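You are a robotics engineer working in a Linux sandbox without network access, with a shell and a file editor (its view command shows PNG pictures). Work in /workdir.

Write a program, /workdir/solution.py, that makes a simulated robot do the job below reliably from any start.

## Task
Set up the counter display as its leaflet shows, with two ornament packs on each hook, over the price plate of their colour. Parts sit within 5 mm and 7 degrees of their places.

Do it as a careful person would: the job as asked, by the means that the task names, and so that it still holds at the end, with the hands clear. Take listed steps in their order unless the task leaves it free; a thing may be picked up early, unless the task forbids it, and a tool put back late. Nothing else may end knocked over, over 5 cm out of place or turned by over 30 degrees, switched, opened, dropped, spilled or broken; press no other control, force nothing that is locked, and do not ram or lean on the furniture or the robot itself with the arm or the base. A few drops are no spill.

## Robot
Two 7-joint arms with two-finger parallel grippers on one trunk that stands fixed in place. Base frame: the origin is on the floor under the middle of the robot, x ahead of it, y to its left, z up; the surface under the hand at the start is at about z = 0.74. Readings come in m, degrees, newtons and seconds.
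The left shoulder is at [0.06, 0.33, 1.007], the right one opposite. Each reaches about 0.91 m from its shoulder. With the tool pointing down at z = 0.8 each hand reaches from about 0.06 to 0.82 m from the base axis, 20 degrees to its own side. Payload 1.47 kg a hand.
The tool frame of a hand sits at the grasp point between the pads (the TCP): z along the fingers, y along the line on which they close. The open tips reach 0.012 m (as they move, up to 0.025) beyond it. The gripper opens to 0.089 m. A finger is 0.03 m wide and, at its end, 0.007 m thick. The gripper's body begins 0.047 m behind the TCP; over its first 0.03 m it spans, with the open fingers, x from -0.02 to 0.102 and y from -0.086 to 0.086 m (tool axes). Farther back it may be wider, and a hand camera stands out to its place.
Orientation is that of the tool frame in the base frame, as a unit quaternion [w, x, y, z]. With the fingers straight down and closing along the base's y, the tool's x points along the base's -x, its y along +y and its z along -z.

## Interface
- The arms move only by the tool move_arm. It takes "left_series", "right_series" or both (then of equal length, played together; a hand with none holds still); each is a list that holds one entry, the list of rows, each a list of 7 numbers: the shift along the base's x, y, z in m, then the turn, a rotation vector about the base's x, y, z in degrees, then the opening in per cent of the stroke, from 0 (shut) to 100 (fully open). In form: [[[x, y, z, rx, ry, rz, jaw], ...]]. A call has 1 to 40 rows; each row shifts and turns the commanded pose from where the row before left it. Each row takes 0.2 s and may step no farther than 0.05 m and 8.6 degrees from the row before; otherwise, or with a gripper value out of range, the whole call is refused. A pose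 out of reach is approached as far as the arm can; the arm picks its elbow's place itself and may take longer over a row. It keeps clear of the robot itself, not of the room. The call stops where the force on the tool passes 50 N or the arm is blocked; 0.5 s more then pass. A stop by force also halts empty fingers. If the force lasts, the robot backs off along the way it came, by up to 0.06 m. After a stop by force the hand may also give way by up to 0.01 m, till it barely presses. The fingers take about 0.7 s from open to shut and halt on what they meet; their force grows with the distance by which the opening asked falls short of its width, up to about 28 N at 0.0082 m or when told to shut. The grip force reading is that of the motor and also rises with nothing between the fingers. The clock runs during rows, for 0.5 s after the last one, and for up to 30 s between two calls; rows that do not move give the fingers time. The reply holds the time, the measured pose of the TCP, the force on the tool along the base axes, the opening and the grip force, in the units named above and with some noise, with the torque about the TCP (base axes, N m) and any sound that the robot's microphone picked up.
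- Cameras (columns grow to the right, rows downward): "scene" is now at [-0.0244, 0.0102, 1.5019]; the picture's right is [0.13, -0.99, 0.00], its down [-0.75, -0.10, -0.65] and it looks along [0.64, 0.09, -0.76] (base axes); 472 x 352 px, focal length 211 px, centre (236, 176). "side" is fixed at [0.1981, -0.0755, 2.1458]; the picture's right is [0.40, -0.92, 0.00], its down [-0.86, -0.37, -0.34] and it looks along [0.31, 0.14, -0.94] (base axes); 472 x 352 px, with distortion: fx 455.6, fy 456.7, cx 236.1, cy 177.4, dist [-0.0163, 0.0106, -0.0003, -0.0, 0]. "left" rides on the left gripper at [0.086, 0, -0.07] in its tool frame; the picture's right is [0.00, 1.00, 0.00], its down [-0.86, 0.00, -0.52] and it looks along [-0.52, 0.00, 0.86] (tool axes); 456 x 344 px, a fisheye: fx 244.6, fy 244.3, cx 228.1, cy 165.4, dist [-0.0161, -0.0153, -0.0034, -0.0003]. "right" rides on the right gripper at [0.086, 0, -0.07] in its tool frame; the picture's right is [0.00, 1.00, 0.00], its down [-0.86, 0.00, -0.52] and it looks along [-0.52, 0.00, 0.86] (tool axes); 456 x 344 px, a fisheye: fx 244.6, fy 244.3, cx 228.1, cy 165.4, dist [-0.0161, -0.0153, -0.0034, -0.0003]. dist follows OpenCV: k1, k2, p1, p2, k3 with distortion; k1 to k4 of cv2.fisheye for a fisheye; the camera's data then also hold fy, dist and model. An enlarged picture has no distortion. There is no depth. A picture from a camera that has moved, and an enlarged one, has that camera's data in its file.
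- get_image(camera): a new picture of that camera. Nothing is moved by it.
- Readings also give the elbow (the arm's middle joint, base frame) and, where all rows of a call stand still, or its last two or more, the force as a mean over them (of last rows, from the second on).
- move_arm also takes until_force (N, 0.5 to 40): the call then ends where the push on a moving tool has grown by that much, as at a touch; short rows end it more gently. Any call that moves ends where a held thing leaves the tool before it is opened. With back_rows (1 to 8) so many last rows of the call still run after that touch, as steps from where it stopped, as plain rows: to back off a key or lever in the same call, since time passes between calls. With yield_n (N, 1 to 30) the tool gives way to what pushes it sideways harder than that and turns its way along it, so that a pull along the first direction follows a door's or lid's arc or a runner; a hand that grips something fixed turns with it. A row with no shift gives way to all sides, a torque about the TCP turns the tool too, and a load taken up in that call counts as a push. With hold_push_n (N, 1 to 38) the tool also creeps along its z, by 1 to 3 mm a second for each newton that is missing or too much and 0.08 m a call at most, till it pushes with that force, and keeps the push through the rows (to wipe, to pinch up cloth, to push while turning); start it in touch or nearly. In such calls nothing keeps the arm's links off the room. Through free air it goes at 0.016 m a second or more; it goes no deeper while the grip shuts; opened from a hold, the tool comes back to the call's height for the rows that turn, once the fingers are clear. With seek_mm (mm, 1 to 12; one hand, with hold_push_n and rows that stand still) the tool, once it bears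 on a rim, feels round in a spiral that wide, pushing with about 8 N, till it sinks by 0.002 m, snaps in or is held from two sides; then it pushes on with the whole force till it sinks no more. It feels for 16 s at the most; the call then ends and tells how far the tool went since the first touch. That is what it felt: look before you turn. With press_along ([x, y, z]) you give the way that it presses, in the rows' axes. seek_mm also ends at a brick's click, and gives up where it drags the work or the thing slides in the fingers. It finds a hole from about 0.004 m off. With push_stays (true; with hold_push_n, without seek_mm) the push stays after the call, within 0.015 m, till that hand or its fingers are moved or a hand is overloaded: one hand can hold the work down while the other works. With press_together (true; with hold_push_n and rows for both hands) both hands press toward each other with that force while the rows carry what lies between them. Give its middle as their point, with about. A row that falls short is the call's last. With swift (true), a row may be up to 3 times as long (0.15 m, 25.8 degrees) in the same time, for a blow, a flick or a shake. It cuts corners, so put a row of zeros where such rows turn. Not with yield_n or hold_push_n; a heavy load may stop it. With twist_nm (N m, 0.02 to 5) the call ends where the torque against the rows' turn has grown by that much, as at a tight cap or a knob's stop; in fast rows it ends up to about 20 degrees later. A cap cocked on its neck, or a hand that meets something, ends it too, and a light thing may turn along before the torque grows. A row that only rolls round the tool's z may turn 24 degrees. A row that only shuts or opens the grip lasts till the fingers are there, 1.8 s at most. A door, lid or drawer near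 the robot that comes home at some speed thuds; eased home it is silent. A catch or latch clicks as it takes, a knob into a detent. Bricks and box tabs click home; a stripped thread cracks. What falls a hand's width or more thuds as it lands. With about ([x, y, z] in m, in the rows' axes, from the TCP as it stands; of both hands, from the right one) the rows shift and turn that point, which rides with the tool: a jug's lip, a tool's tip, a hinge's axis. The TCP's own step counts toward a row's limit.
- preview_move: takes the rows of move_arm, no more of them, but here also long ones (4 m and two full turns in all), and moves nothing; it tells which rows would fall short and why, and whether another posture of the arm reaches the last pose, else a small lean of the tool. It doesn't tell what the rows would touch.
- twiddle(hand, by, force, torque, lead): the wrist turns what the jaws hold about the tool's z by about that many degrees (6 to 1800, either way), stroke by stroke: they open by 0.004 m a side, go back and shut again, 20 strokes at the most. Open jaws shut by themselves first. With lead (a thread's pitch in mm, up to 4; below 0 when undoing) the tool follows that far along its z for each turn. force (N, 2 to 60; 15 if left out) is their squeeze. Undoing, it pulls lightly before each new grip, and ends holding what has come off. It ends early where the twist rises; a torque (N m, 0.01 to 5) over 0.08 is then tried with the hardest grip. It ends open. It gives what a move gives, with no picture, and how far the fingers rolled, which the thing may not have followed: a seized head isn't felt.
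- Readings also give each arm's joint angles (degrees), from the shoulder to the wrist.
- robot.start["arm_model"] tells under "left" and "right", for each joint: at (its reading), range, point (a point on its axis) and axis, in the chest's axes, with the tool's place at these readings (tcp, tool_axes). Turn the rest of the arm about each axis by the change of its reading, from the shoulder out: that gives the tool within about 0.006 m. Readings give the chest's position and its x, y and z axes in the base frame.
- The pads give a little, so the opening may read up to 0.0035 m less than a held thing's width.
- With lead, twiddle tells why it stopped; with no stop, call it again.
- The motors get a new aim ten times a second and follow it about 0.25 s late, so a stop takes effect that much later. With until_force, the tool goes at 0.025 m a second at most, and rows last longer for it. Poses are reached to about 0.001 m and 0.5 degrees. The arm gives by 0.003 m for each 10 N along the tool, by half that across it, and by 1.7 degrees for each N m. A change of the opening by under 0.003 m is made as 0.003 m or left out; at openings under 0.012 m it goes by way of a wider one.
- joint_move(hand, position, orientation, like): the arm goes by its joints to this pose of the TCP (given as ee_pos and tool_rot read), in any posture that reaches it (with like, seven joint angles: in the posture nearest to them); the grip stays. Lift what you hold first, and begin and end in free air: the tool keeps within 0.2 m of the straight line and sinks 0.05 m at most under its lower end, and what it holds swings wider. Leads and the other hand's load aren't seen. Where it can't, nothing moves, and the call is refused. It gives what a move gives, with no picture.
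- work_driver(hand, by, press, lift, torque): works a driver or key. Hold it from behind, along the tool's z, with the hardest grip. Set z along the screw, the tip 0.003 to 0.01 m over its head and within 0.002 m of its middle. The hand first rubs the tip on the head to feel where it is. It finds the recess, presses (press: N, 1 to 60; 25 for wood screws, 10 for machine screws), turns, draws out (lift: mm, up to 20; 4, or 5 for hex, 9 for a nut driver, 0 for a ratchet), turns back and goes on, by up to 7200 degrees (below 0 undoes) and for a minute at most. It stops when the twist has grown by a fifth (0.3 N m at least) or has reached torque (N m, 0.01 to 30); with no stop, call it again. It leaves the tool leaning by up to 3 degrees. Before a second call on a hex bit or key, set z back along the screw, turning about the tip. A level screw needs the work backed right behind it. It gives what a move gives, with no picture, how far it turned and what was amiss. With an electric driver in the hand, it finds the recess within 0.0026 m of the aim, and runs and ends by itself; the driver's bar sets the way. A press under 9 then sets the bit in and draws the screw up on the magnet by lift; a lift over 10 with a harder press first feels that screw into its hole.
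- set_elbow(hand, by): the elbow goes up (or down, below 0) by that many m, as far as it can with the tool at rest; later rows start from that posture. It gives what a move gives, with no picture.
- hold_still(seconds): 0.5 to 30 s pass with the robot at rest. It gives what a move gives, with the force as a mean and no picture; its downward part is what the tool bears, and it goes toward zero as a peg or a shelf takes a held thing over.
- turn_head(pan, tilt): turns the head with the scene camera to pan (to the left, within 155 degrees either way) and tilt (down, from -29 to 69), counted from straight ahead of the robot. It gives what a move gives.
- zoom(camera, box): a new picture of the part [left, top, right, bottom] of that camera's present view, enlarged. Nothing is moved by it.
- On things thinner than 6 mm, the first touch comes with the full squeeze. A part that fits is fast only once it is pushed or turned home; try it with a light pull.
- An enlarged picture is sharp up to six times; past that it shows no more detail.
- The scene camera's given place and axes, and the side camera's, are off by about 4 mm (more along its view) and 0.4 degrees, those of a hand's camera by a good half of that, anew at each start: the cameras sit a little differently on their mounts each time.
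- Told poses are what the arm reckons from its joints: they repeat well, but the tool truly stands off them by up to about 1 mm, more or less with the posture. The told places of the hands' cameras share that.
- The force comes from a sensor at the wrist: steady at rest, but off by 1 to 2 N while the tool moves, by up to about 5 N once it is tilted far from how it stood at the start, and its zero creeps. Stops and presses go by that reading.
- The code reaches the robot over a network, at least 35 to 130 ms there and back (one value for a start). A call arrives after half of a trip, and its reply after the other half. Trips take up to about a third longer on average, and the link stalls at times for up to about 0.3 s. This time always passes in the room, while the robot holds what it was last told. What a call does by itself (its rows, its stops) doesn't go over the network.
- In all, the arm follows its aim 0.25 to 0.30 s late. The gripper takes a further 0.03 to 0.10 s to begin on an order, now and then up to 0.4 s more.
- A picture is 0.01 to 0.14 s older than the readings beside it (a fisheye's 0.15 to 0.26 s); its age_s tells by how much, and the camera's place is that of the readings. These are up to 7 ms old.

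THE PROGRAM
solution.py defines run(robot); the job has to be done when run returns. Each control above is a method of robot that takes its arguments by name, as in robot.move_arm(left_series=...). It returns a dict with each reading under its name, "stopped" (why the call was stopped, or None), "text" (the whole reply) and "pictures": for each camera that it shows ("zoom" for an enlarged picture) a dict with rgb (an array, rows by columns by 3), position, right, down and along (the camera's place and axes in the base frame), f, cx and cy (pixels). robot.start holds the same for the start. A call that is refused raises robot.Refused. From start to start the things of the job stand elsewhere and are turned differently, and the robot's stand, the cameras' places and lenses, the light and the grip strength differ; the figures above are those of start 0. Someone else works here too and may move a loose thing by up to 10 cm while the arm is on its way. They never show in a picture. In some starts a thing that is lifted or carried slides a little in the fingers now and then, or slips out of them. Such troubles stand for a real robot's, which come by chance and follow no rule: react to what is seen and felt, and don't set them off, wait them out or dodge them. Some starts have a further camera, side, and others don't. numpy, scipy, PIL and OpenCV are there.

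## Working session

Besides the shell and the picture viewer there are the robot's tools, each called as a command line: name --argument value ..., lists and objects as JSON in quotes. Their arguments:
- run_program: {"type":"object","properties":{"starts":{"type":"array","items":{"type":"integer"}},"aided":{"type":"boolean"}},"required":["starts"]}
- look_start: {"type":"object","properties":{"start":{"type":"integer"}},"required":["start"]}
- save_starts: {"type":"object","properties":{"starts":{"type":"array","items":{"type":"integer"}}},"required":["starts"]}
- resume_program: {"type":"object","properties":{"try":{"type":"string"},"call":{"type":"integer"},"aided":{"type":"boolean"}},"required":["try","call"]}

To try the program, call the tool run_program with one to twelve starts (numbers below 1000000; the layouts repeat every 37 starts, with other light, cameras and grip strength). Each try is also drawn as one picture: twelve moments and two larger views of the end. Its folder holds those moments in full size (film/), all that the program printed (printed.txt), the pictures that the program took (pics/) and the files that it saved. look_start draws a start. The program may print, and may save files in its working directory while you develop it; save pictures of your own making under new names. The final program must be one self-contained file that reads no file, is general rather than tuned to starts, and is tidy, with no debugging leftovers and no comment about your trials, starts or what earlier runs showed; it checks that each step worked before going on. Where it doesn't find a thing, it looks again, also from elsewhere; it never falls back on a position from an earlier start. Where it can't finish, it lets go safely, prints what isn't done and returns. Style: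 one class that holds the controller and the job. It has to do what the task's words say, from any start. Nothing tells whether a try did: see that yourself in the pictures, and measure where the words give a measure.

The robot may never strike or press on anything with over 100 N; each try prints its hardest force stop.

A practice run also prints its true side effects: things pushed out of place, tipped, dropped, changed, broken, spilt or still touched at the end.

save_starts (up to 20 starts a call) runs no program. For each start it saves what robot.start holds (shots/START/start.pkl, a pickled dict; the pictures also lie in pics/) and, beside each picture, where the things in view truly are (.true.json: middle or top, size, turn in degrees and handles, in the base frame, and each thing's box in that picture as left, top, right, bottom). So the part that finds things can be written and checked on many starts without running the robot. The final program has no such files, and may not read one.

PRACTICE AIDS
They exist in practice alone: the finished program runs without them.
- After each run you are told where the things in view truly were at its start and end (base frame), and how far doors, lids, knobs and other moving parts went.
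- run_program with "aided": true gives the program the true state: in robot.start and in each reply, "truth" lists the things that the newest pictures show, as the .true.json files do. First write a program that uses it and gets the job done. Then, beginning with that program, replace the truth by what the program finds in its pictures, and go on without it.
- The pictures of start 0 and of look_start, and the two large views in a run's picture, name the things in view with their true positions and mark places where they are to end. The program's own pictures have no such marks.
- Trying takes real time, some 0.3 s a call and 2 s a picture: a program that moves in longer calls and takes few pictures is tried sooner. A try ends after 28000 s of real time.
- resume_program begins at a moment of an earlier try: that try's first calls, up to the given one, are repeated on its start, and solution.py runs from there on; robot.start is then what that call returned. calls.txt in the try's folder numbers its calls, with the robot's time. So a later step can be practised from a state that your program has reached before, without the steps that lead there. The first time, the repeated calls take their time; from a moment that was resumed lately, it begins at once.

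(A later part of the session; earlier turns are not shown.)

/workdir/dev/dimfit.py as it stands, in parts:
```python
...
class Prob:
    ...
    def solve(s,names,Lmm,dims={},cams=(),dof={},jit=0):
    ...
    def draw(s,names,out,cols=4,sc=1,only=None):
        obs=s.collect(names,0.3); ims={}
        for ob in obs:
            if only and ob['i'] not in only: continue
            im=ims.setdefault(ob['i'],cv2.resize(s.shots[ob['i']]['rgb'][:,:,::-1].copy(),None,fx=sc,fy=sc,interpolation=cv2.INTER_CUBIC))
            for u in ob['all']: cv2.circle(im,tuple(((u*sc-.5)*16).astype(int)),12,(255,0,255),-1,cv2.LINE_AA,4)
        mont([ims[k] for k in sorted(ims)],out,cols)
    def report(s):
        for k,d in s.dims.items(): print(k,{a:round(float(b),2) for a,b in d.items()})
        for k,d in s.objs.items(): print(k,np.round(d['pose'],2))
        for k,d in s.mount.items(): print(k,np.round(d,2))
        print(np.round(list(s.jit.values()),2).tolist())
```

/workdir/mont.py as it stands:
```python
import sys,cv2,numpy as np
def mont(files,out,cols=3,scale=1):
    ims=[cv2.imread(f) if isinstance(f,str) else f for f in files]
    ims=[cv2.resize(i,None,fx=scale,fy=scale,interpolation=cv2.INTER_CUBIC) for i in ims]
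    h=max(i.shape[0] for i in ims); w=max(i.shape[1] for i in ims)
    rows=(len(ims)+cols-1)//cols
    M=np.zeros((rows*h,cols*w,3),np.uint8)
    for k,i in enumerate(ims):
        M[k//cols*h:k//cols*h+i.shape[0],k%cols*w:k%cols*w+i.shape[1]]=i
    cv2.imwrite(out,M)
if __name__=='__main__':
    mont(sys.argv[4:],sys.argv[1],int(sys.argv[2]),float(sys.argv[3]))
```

View /workdir/v/a.png

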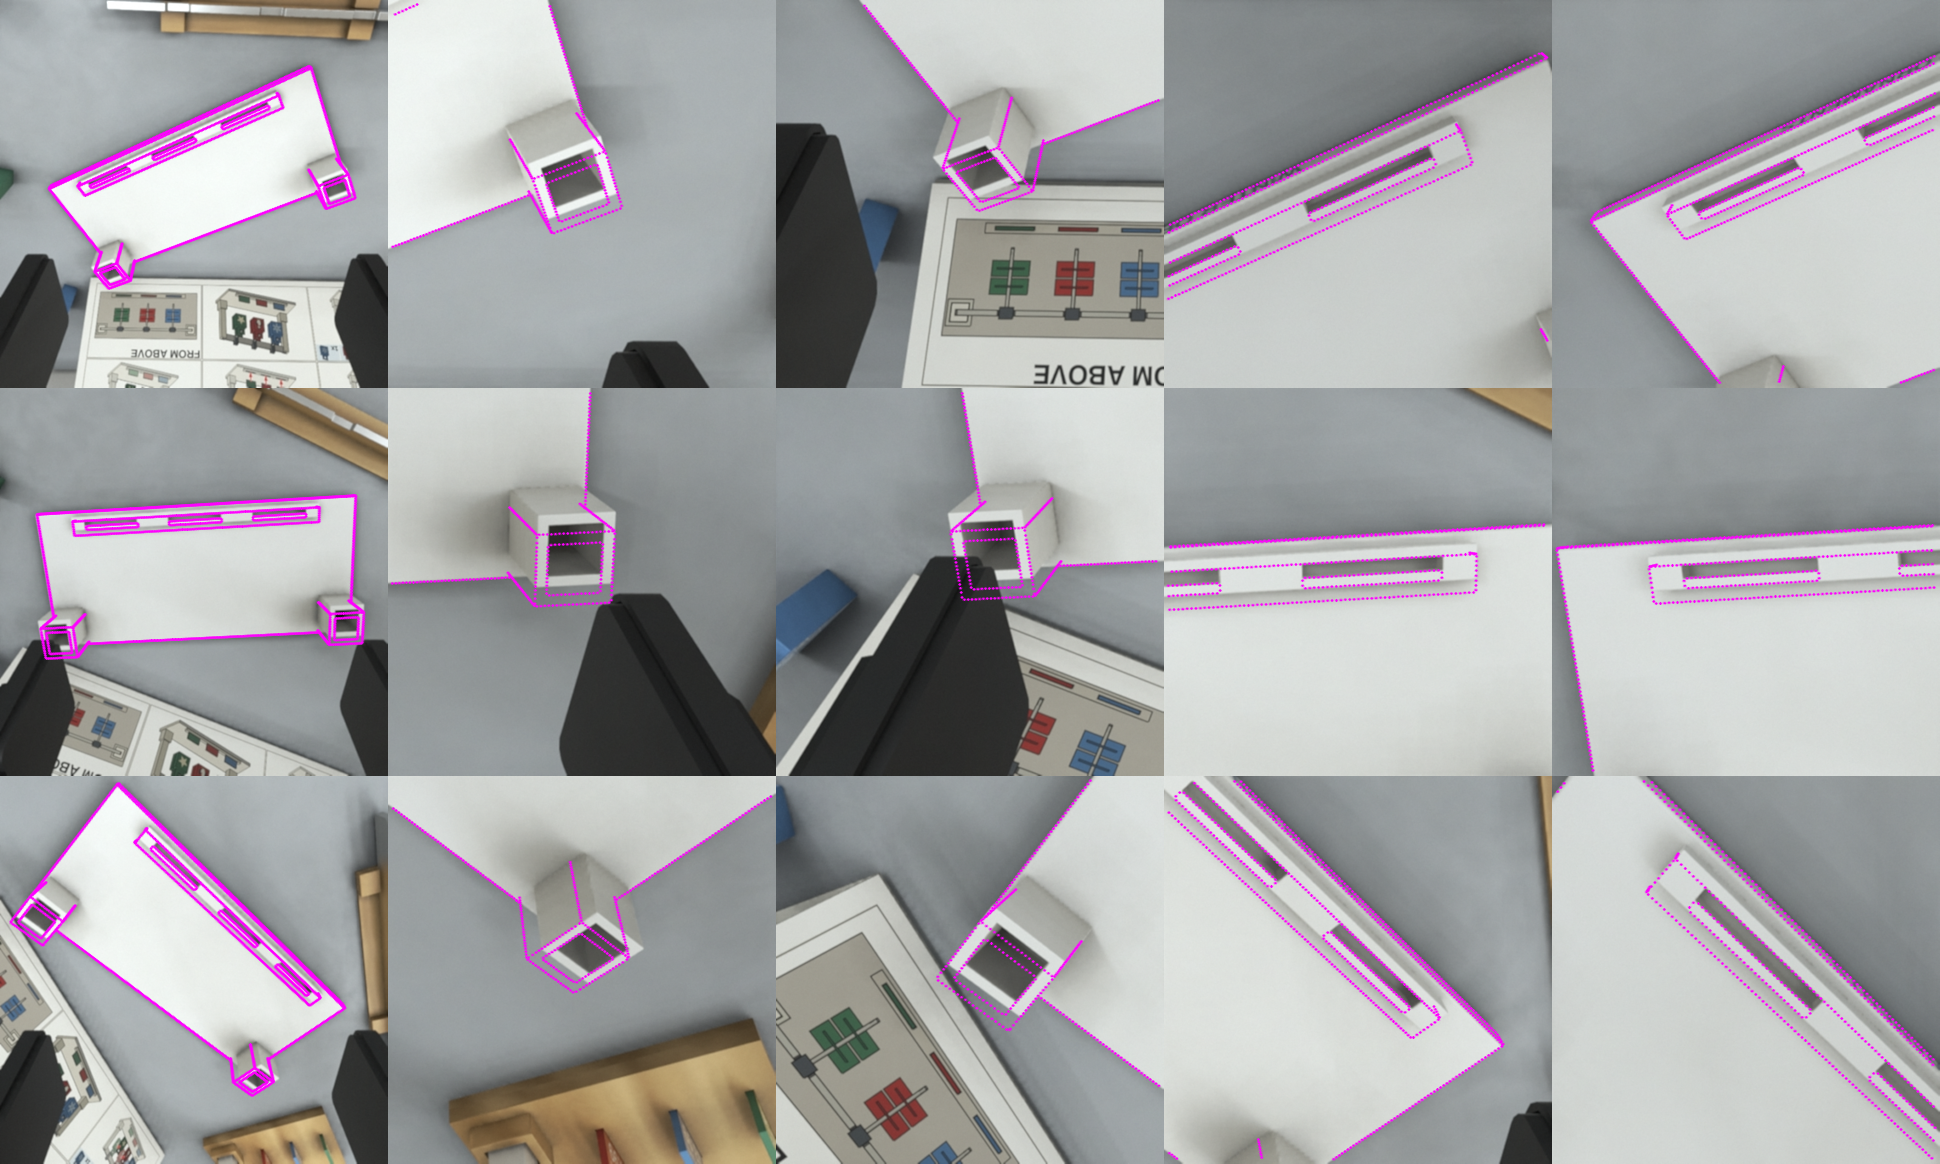

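```bash
cd /workdir/dev; cat > fit1.py <<'E'
from dimfit import *
sh=pickle.load(open('/workdir/runs/005_start0/shots.pkl','rb'))
P=Prob(sh)
P.fn=dict(base=m_base,up=m_up,bar=m_bar,hook=m_hook,plate=m_plate,pack=m_pack,rack=m_rack,rest=m_rest)
P.dims=dict(base=dict(L=290,W=130,t=8,sx=127.5,sy=40,so=30,si=22,sh=46,rl=220,rw=13,ry=-55,rh=16,sl=48,sw=5.5,p=75))
P.objs=dict(base=dict(kind='base',pose=np.array([648,62,740,0,0,-64.]),views=range(15)))
for L in(5,3,2): P.solve(['base'],L,cams=['left'])
for L in(3,2,1.5,1,.6,.5): P.solve(['base'],L,cams=['left'],dims={'base':list(P.dims['base'])},jit=.4)
P.report(); P.draw(['base'],'/workdir/v/a.png',5,.85)
pickle.dump((P.dims,P.objs,P.mount,P.jit),open('/workdir/dev/f1.pkl','wb'))
E
time python3 fit1.py
```

```text
L 5 n 9245 med 1.962
L 3 n 9313 med 1.298
L 2 n 9273 med 1.018
L 3 n 9493 med 0.264
L 2 n 9309 med 0.214
L 1.5 n 9307 med 0.207
L 1 n 9282 med 0.197
L 0.6 n 9266 med 0.186
L 0.5 n 9248 med 0.185
base {'L': 290.98, 'W': 130.29, 't': 7.65, 'sx': 128.49, 'sy': 40.3, 'so': 29.04, 'si': 20.51, 'sh': 42.31, 'rl': 220.73, 'rw': 11.84, 'ry': -55.07, 'rh': 16.21, 'sl': 47.39, 'sw': 4.83, 'p': 75.36}
base [646.86  62.01 740.     0.     0.   -64.12]
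left [-2.58 -1.06 -0.46 -0.24 -0.08 -0.11]
right [0. 0. 0. 0. 0. 0.]
scene [0. 0. 0. 0. 0. 0.]
[[-0.11, -0.09, -0.27], [0.46, 0.37, 0.31], [-0.35, -0.28, -0.21]]
real	0m7.403s
user	0m11.516s
sys	0m0.164s
```

View /workdir/v/a.png

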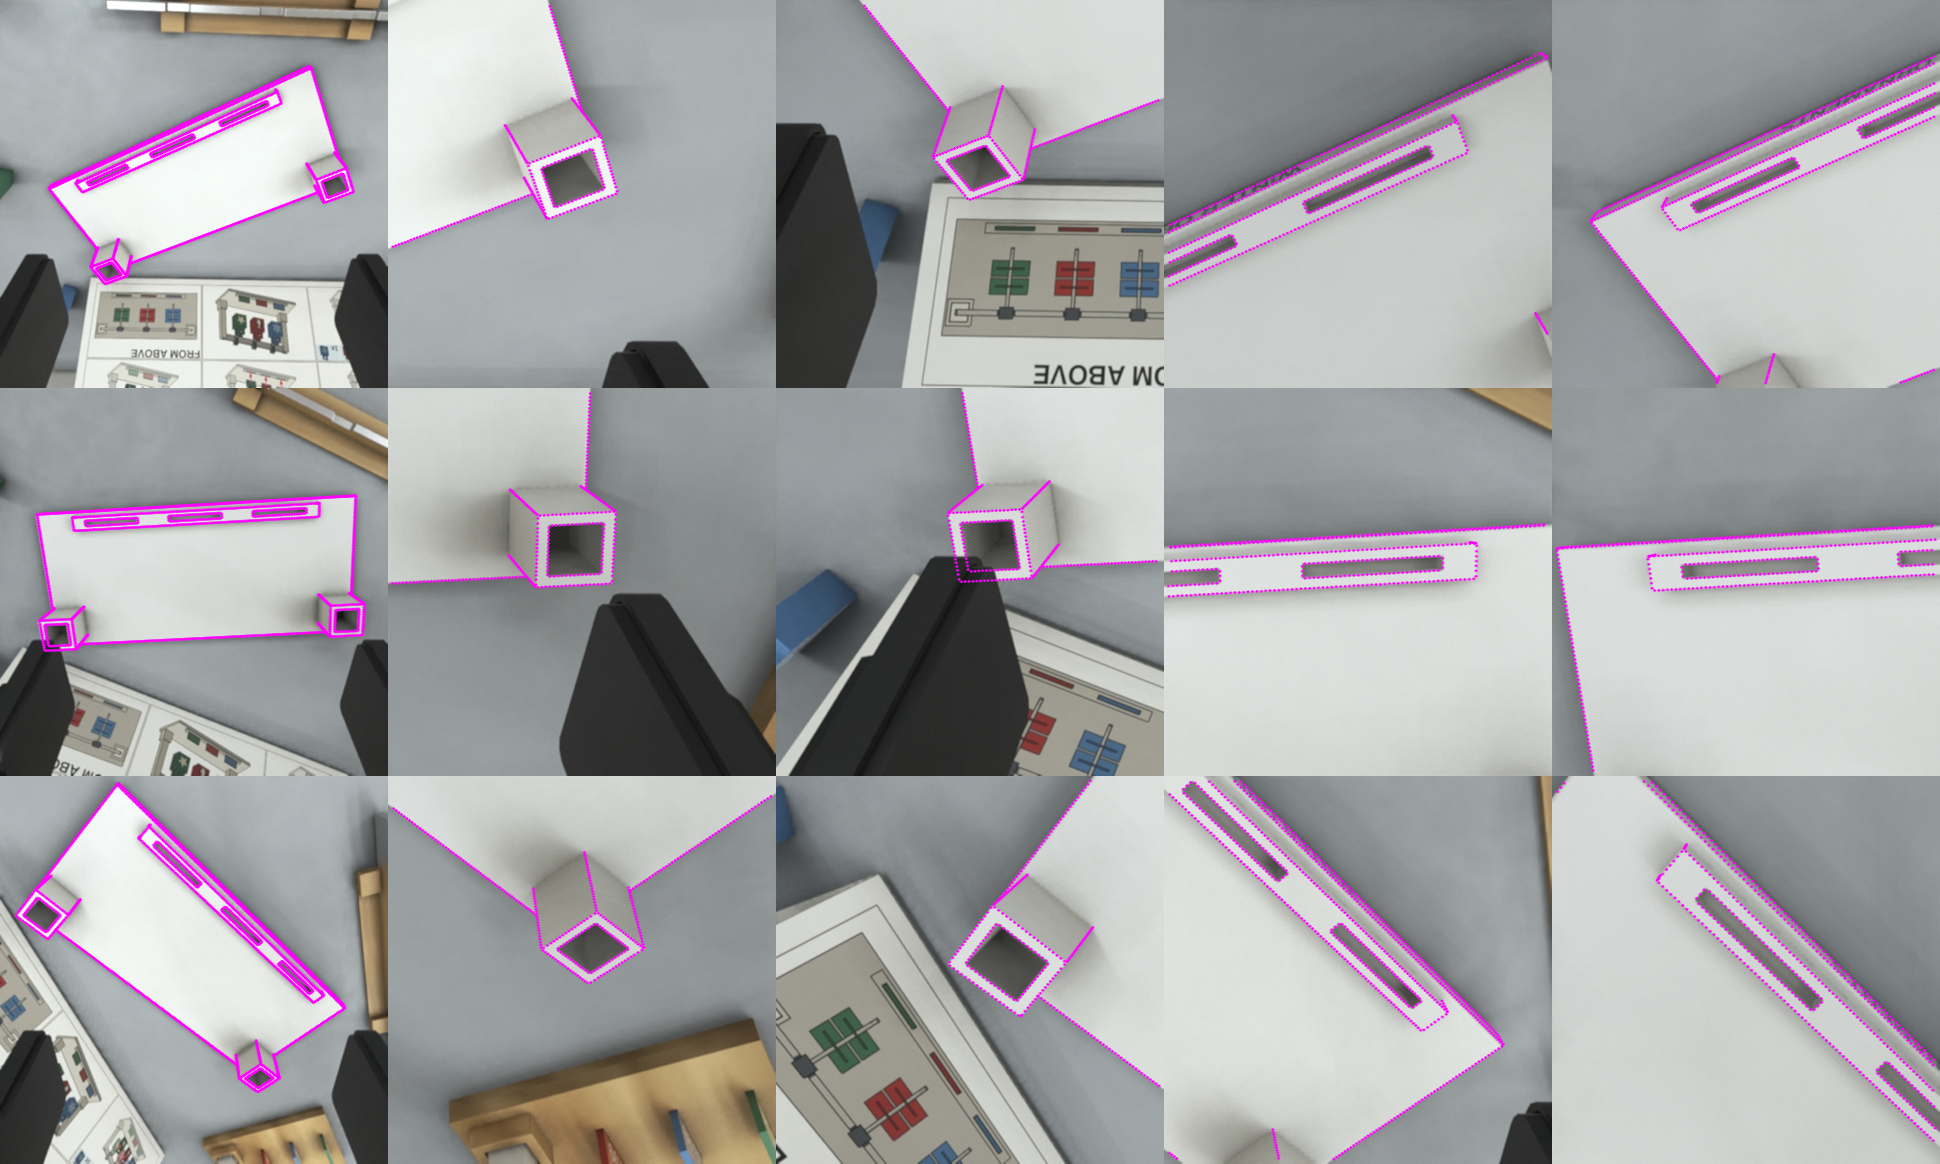

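```bash
cd /workdir/dev; cat > fit2.py <<'E'
from dimfit import *
sh=pickle.load(open('/workdir/runs/005_start0/shots.pkl','rb'))
P=Prob(sh)
P.fn=dict(base=m_base,up=m_up,bar=m_bar,hook=m_hook,plate=m_plate,pack=m_pack,rack=m_rack,rest=m_rest)
P.dims,P.objs,P.mount,P.jit=pickle.load(open('f1.pkl','rb'))
P.jit={}
P.dims.update(up=dict(w=20,H=150,sd=22,sw=7,wall=5),bar=dict(L=265,t=6,H=22,nd=4,p=75,nw=17.5),hook=dict(w=16,D=13,H=30,h=16,g=7,z0=5,y1=66,z1=5,y2=74,z2=9,r=1.6),
 plate=dict(L=46,t=4,H=30),pack=dict(L=44,W=18,h=52,tw=30,tt=1.6,H=76,hz=65,hr=6),rack=dict(L=110,W=170,y=-62,t=15,sx=35,so=32,si=22,sh=25),rest=dict(L=170,W=40,t=4,bl=18,g=7,h=12))
def ob(k,p,v): return dict(kind=k,pose=np.array(p,float),views=list(v))
P.objs.update(u1=ob('up',[705,427,745,0,0,-85],range(33,45)),u2=ob('up',[710,357,745,0,0,95],range(33,45)),bar=ob('bar',[480,122,744,0,0,-92],[17,18]+list(range(25,33))),
 hook=ob('hook',[427.6,226,740,0,0,-179],list(range(15,25))+[28,32]),p1=ob('plate',[583,382,745,0,0,-85],range(33,45)),p2=ob('plate',[623,385,745,0,0,-85],range(33,45)),p3=ob('plate',[663,388,745,0,0,-85],range(33,45)),
 pack=ob('pack',[464,-192,740,0,0,-77],range(45,49)),rack=ob('rack',[707.5,392,740,0,0,-85],range(33,45)),rest=ob('rest',[480,122,740,0,0,-92],range(25,33)))
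P.objs['base']['views']=list(range(15))+[25,26,27,29]
for o in('u1','u2','bar','hook','p1','p2','p3','rack','rest'):
    for L in(3,2): P.solve([o],L)
for L in(4,3,2): P.solve(['pack'],L,cams=['right'])
for o in('u1','bar','hook','pack','rack','rest'):
    k=P.objs[o]['kind']
    for L in(4,3,2,1.5,1): P.solve([o],L,dims={k:list(P.dims[k])},jit=.3,cams=['right'] if k=='pack' else [])
P.report()
P.draw(['u1','u2','rack','p1','p2','p3'],'/workdir/v/a.png',4,1)
P.draw(['hook','pack'],'/workdir/v/b.png',4,1)
P.draw(['bar','rest'],'/workdir/v/c.png',4,1)
pickle.dump((P.dims,P.objs,P.mount,P.jit),open('/workdir/dev/f2.pkl','wb'))
E
time python3 fit2.py | tail -26
```

```text
L 2 n 1797 med 0.240
L 1.5 n 1831 med 0.219
L 1 n 1887 med 0.217
base {'L': 290.98, 'W': 130.29, 't': 7.65, 'sx': 128.49, 'sy': 40.3, 'so': 29.04, 'si': 20.51, 'sh': 42.31, 'rl': 220.73, 'rw': 11.84, 'ry': -55.07, 'rh': 16.21, 'sl': 47.39, 'sw': 4.83, 'p': 75.36}
up {'w': 19.87, 'H': 147.71, 'sd': 19.57, 'sw': 6.28, 'wall': 5.18}
bar {'L': 262.65, 't': 5.88, 'H': 21.15, 'nd': 3.95, 'p': 74.36, 'nw': 18.49}
hook {'w': 15.65, 'D': 12.35, 'H': 27.67, 'h': 14.24, 'g': 6.31, 'z0': 2.41, 'y1': 23.49, 'z1': 1.7, 'y2': 133.82, 'z2': 63.24, 'r': 0.35}
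plate {'L': 46.0, 't': 4.0, 'H': 30.0}
pack {'L': 43.11, 'W': 17.61, 'h': 49.16, 'tw': 31.54, 'tt': 1.65, 'H': 75.06, 'hz': 63.23, 'hr': 6.46}
rack {'L': 111.58, 'W': 166.48, 'y': -62.8, 't': 14.79, 'sx': 35.07, 'so': 34.26, 'si': 19.91, 'sh': 21.39}
rest {'L': 178.02, 'W': 39.5, 't': 3.92, 'bl': 19.43, 'g': 8.6, 'h': 10.99}
base [646.86  62.01 740.     0.     0.   -64.12]
u1 [703.1  426.61 745.     0.     0.   -85.57]
u2 [709.45 357.15 745.     0.     0.    93.35]
bar [477.56 123.   744.     0.     0.   -91.94]
hook [ 427.09  225.66  740.      0.      0.   -179.6 ]
p1 [581.67 381.62 745.     0.     0.   -84.82]
p2 [621.26 384.95 745.     0.     0.   -84.63]
p3 [662.78 388.62 745.     0.     0.   -86.99]
pack [ 463.99 -192.75  740.      0.      0.    -76.67]
rack [708.27 392.12 740.     0.     0.   -87.3 ]
rest [477.37 122.14 740.     0.     0.   -91.96]
left [-2.58 -1.06 -0.46 -0.24 -0.08 -0.11]
right [-0.4   1.54  3.6   0.03 -0.03 -0.09]
scene [0. 0. 0. 0. 0. 0.]
[[0.22, -0.17, 0.07], [-0.25, -0.07, -0.07], [0.03, 0.24, -0.03], [-0.23, 0.1, -0.18], [-0.01, -0.54, 0.01], [0.23, -0.1, 0.51], [-0.29, 0.31, 0.25], [-0.98, -0.0, 0.13], [-0.26, 0.07, -0.03], [-0.03, 0.03, -0.01], [0.04, -0.12, 0.07], [0.0, 0.13, 0.09], [-0.28, 0.13, -0.04], [0.24, -0.14, 0.08]]
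real	0m12.869s
user	0m20.854s
sys	0m0.160s
```

View /workdir/v/a.png

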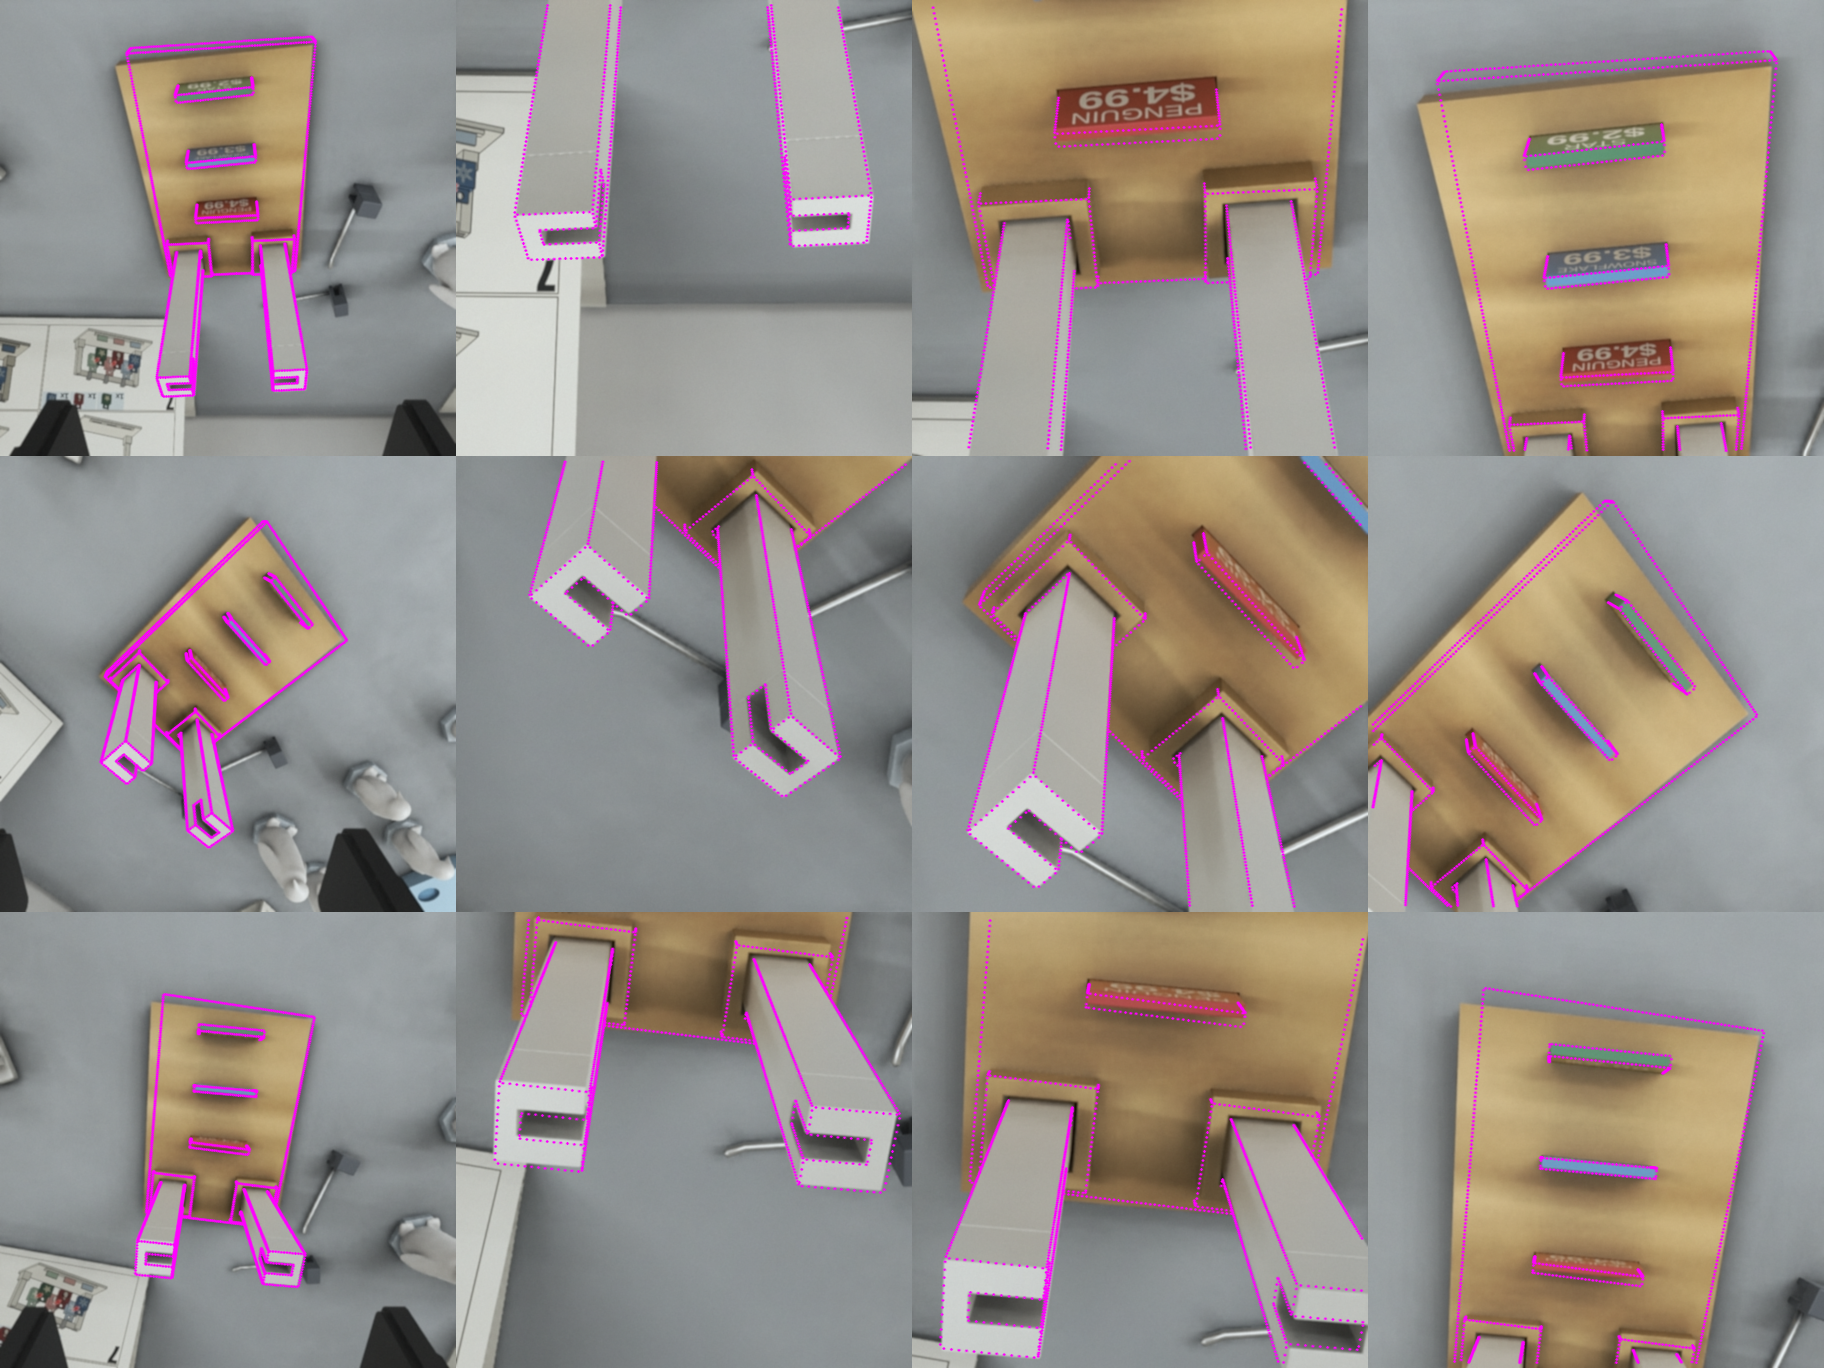

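View /workdir/v/b.png

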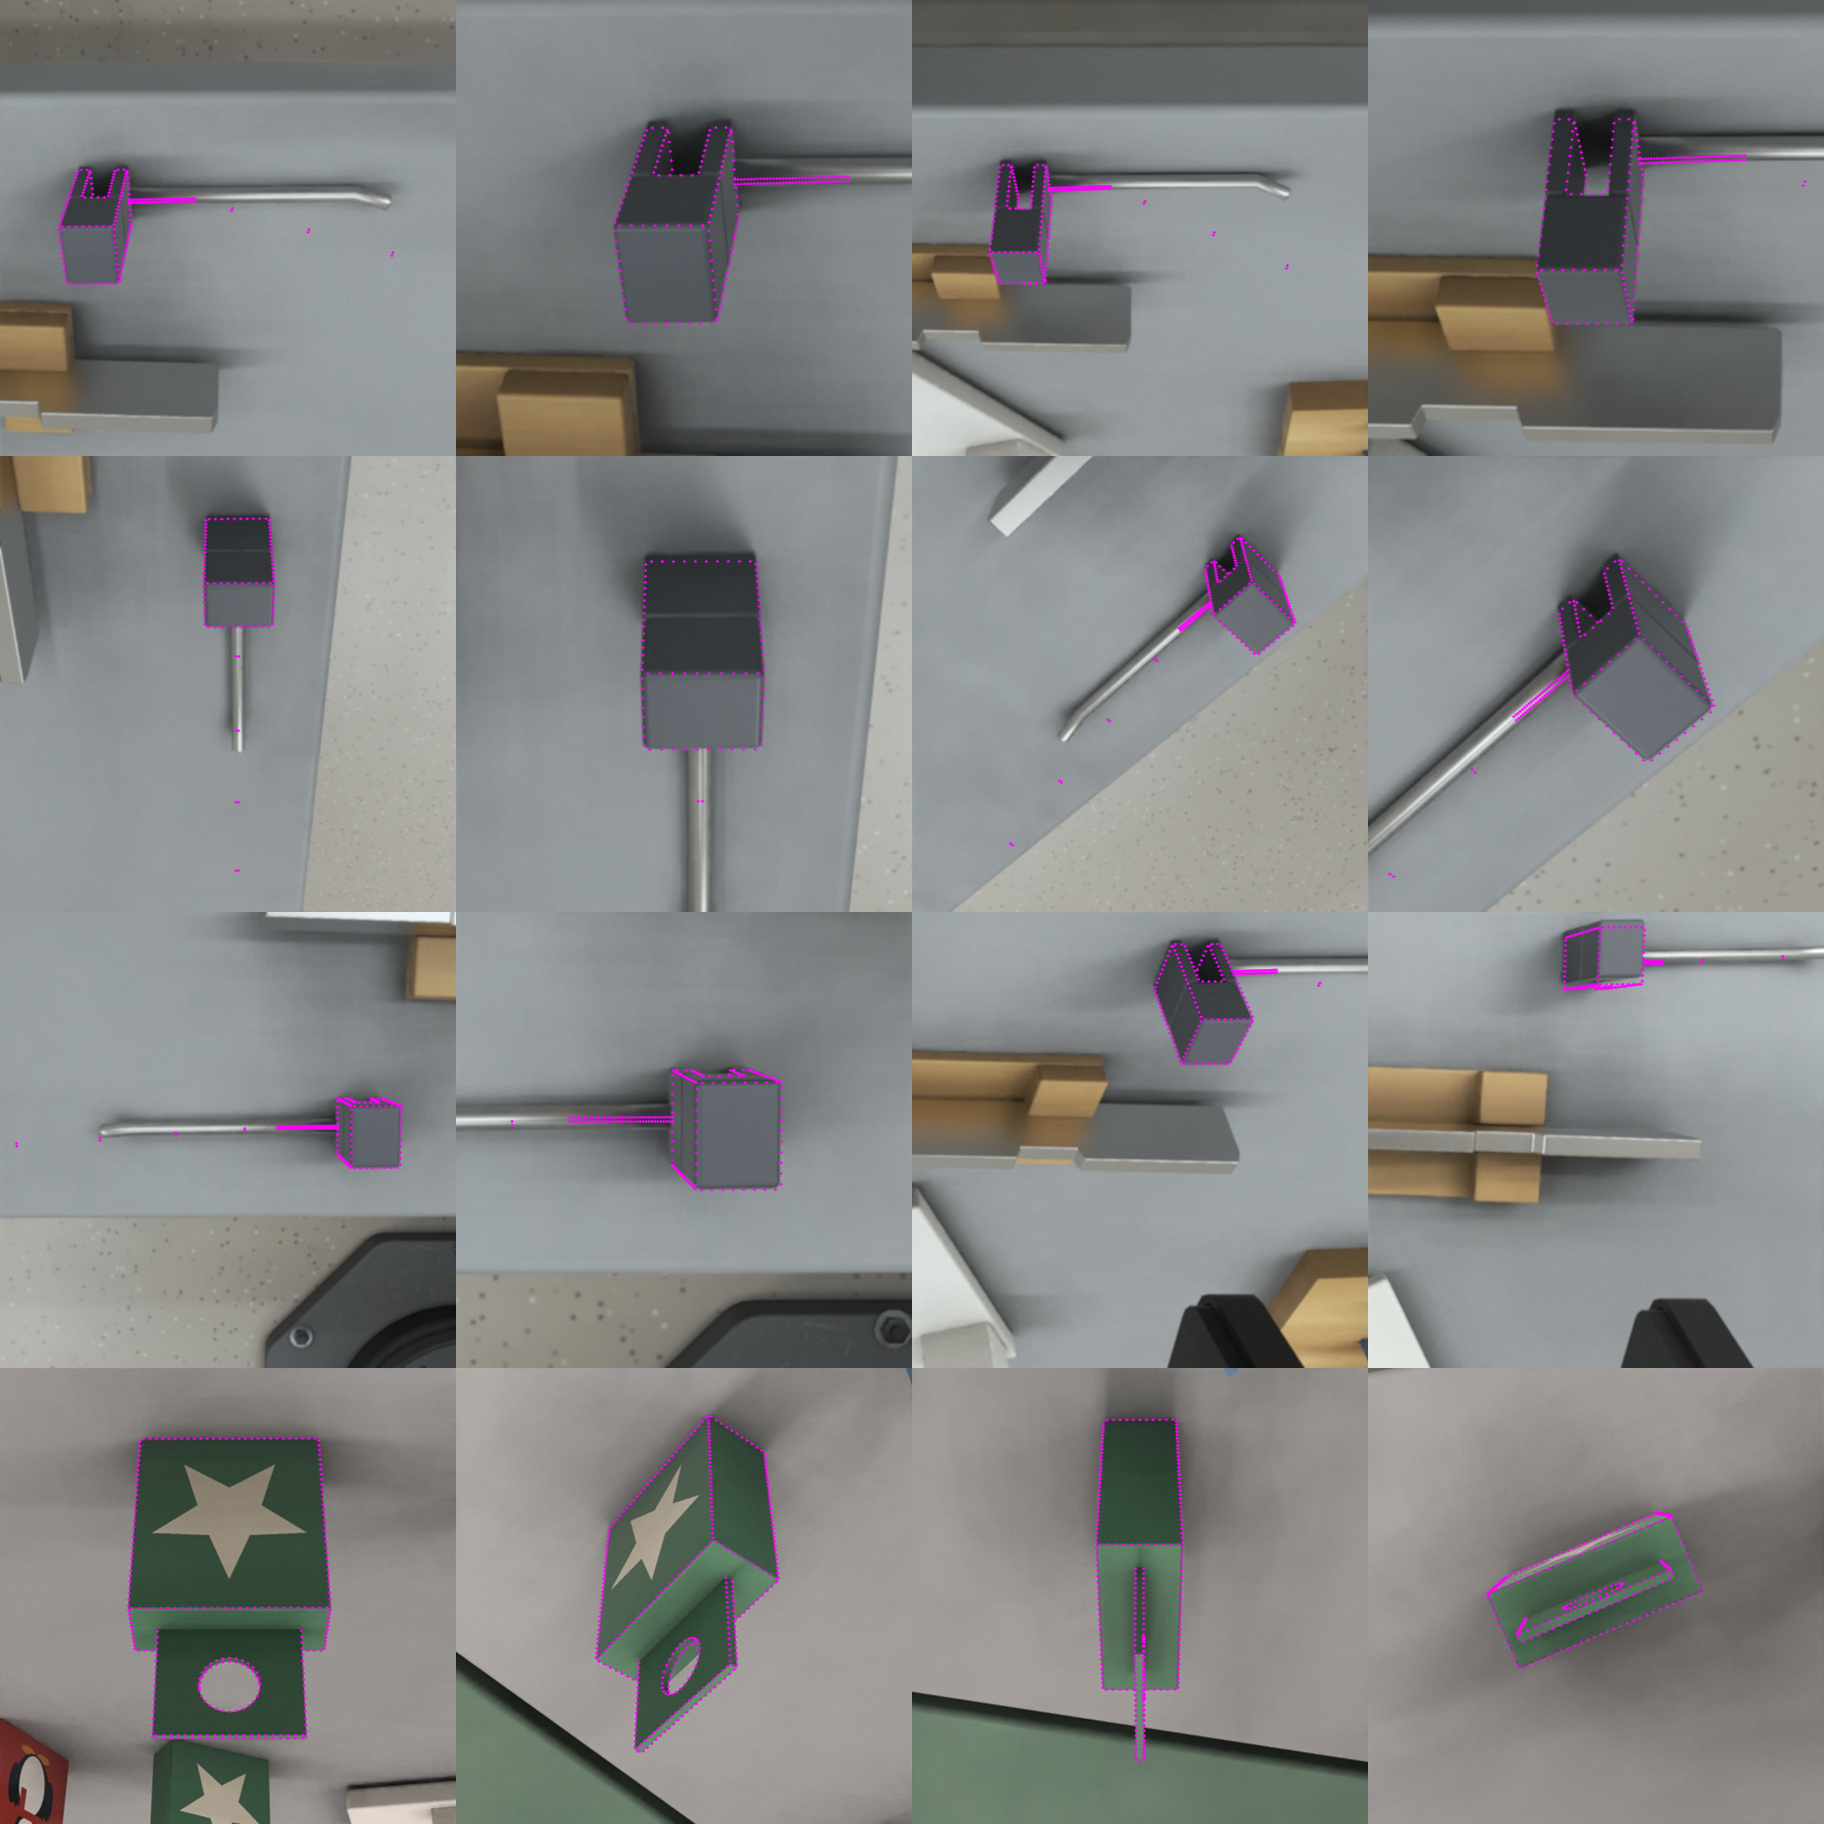

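```bash
cd /workdir/dev; cat > fit3.py <<'E'
from dimfit import *
import dimfit
sh=pickle.load(open('/workdir/runs/005_start0/shots.pkl','rb'))
P=Prob(sh)
P.fn=dict(base=m_base,up=m_up,bar=m_bar,hook=m_hook,plate=m_plate,pack=m_pack,rack=m_rack,rest=m_rest)
P.dims,P.objs,P.mount,P.jit=pickle.load(open('f2.pkl','rb'))
for o in('u1','u2','hook','bar','base'):P.objs[o]['pose'][2]+=0
dof={'base':(0,1,2,5)}
N=['base','u1','u2','bar']
P.dims['up']['H']=150;P.dims['bar'].update(L=265,H=22,p=75);P.dims['base'].update(L=290,W=130)
def but(k,*e): return [a for a in P.dims[k] if a not in e]
for L in(2,2,1.5,1,1,.6): P.solve(N,L,cams=['left'],jit=.3,dof=dof,dims={'base':but('base','L','W'),'up':but('up','H'),'bar':but('bar','L','H')})
P.dims['hook']=dict(w=16,D=12.6,H=30,h=16,g=6.6,z0=3,y1=66,z1=2,y2=74,z2=6,r=1.6)
P.dims['rack']=dict(L=120,W=162,y=-60,t=15,sx=35,so=33,si=23,sh=25)
P.objs['rack']['pose']=np.array([707.5,392,740,0,0,-85.3])
for L in(2,1.5,1,.7): P.solve(['hook'],L,jit=.3)
for L in(1.5,1,.7,.5): P.solve(['hook'],L,jit=.3,dims={'hook':but('hook','y1','y2')})
for L in(4,3,2,1.5,1): P.solve(['rack'],L,dims={'rack':but('rack')})
for L in(2,1.5,1): P.solve(['rest'],L,dims={'rest':but('rest')})
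P.dims['pack'].update(L=44,H=76)
for L in(1.5,1,.7,.5): P.solve(['pack'],L,jit=.3,cams=['right'],dims={'pack':but('pack','L')})
P.report()
P.draw(['u1','u2','rack'],'/workdir/v/a.png',3,1,only=[33,35,37,39,41,43])
P.draw(['hook'],'/workdir/v/b.png',3,1.3,only=[15,17,18,19,21,23])
P.draw(['bar','rest'],'/workdir/v/c.png',3,1,only=[26,27,28,30,31,32])
mont(['/workdir/v/a.png','/workdir/v/c.png'],'/workdir/v/a.png',1)
pickle.dump((P.dims,P.objs,P.mount,P.jit),open('/workdir/dev/f3.pkl','wb'))
E
time python3 fit3.py | tail -26
```

```text
L 1 n 1174 med 0.186
L 0.7 n 1165 med 0.172
L 0.5 n 1166 med 0.169
base {'L': 290.0, 'W': 130.0, 't': 9.6, 'sx': 128.32, 'sy': 40.34, 'so': 29.01, 'si': 20.44, 'sh': 43.82, 'rl': 220.79, 'rw': 11.85, 'ry': -54.67, 'rh': 16.68, 'sl': 47.34, 'sw': 4.84, 'p': 75.36}
up {'w': 19.86, 'H': 150.0, 'sd': 19.44, 'sw': 6.34, 'wall': 5.03}
bar {'L': 265.0, 't': 5.88, 'H': 22.0, 'nd': 4.08, 'p': 75.2, 'nw': 19.02}
hook {'w': 15.8, 'D': 12.35, 'H': 29.93, 'h': 16.63, 'g': 6.67, 'z0': 1.46, 'y1': 66.0, 'z1': 1.53, 'y2': 74.0, 'z2': 7.46, 'r': 1.56}
plate {'L': 46.0, 't': 4.0, 'H': 30.0}
pack {'L': 44.0, 'W': 17.92, 'h': 49.69, 'tw': 32.14, 'tt': 1.68, 'H': 76.08, 'hz': 64.01, 'hr': 6.59}
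rack {'L': 120.09, 'W': 164.7, 'y': -57.56, 't': 13.3, 'sx': 34.95, 'so': 33.94, 'si': 23.2, 'sh': 24.78}
rest {'L': 179.58, 'W': 39.83, 't': 3.87, 'bl': 19.6, 'g': 8.66, 'h': 11.05}
base [647.24  62.19 741.1    0.     0.   -64.32]
u1 [703.71 427.12 745.     0.     0.   -85.8 ]
u2 [709.39 357.52 745.     0.     0.    94.51]
bar [479.29 122.75 744.     0.     0.   -92.16]
hook [ 427.    225.93  740.      0.      0.   -179.78]
p1 [581.67 381.62 745.     0.     0.   -84.82]
p2 [621.26 384.95 745.     0.     0.   -84.63]
p3 [662.78 388.62 745.     0.     0.   -86.99]
pack [ 464.09 -192.64  740.      0.      0.    -76.69]
rack [706.41 392.21 740.     0.     0.   -85.43]
rest [479.09 122.24 740.     0.     0.   -92.17]
left [-1.95  0.83 -2.29 -0.2  -0.18  0.08]
right [-0.18  1.51 -0.58 -0.05 -0.06 -0.07]
scene [0. 0. 0. 0. 0. 0.]
[[0.05, -0.14, 0.45], [-0.29, 0.05, -0.17], [0.24, 0.09, -0.18], [-0.18, 0.05, 0.04], [-0.02, -0.38, 0.06], [0.08, -0.23, -0.03], [0.21, 0.38, 0.04], [0.11, 0.25, -0.05], [-0.02, -0.03, -0.04], [-0.19, -0.04, -0.14], [0.04, -0.09, 0.04], [0.06, 0.12, 0.08], [-0.36, 0.16, -0.02], [0.26, -0.19, 0.18], [-0.19, -0.12, -0.27], [0.28, -0.14, -0.27], [0.08, 0.24, 0.15]]
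real	0m40.045s
user	0m52.165s
sys	0m0.480s
```

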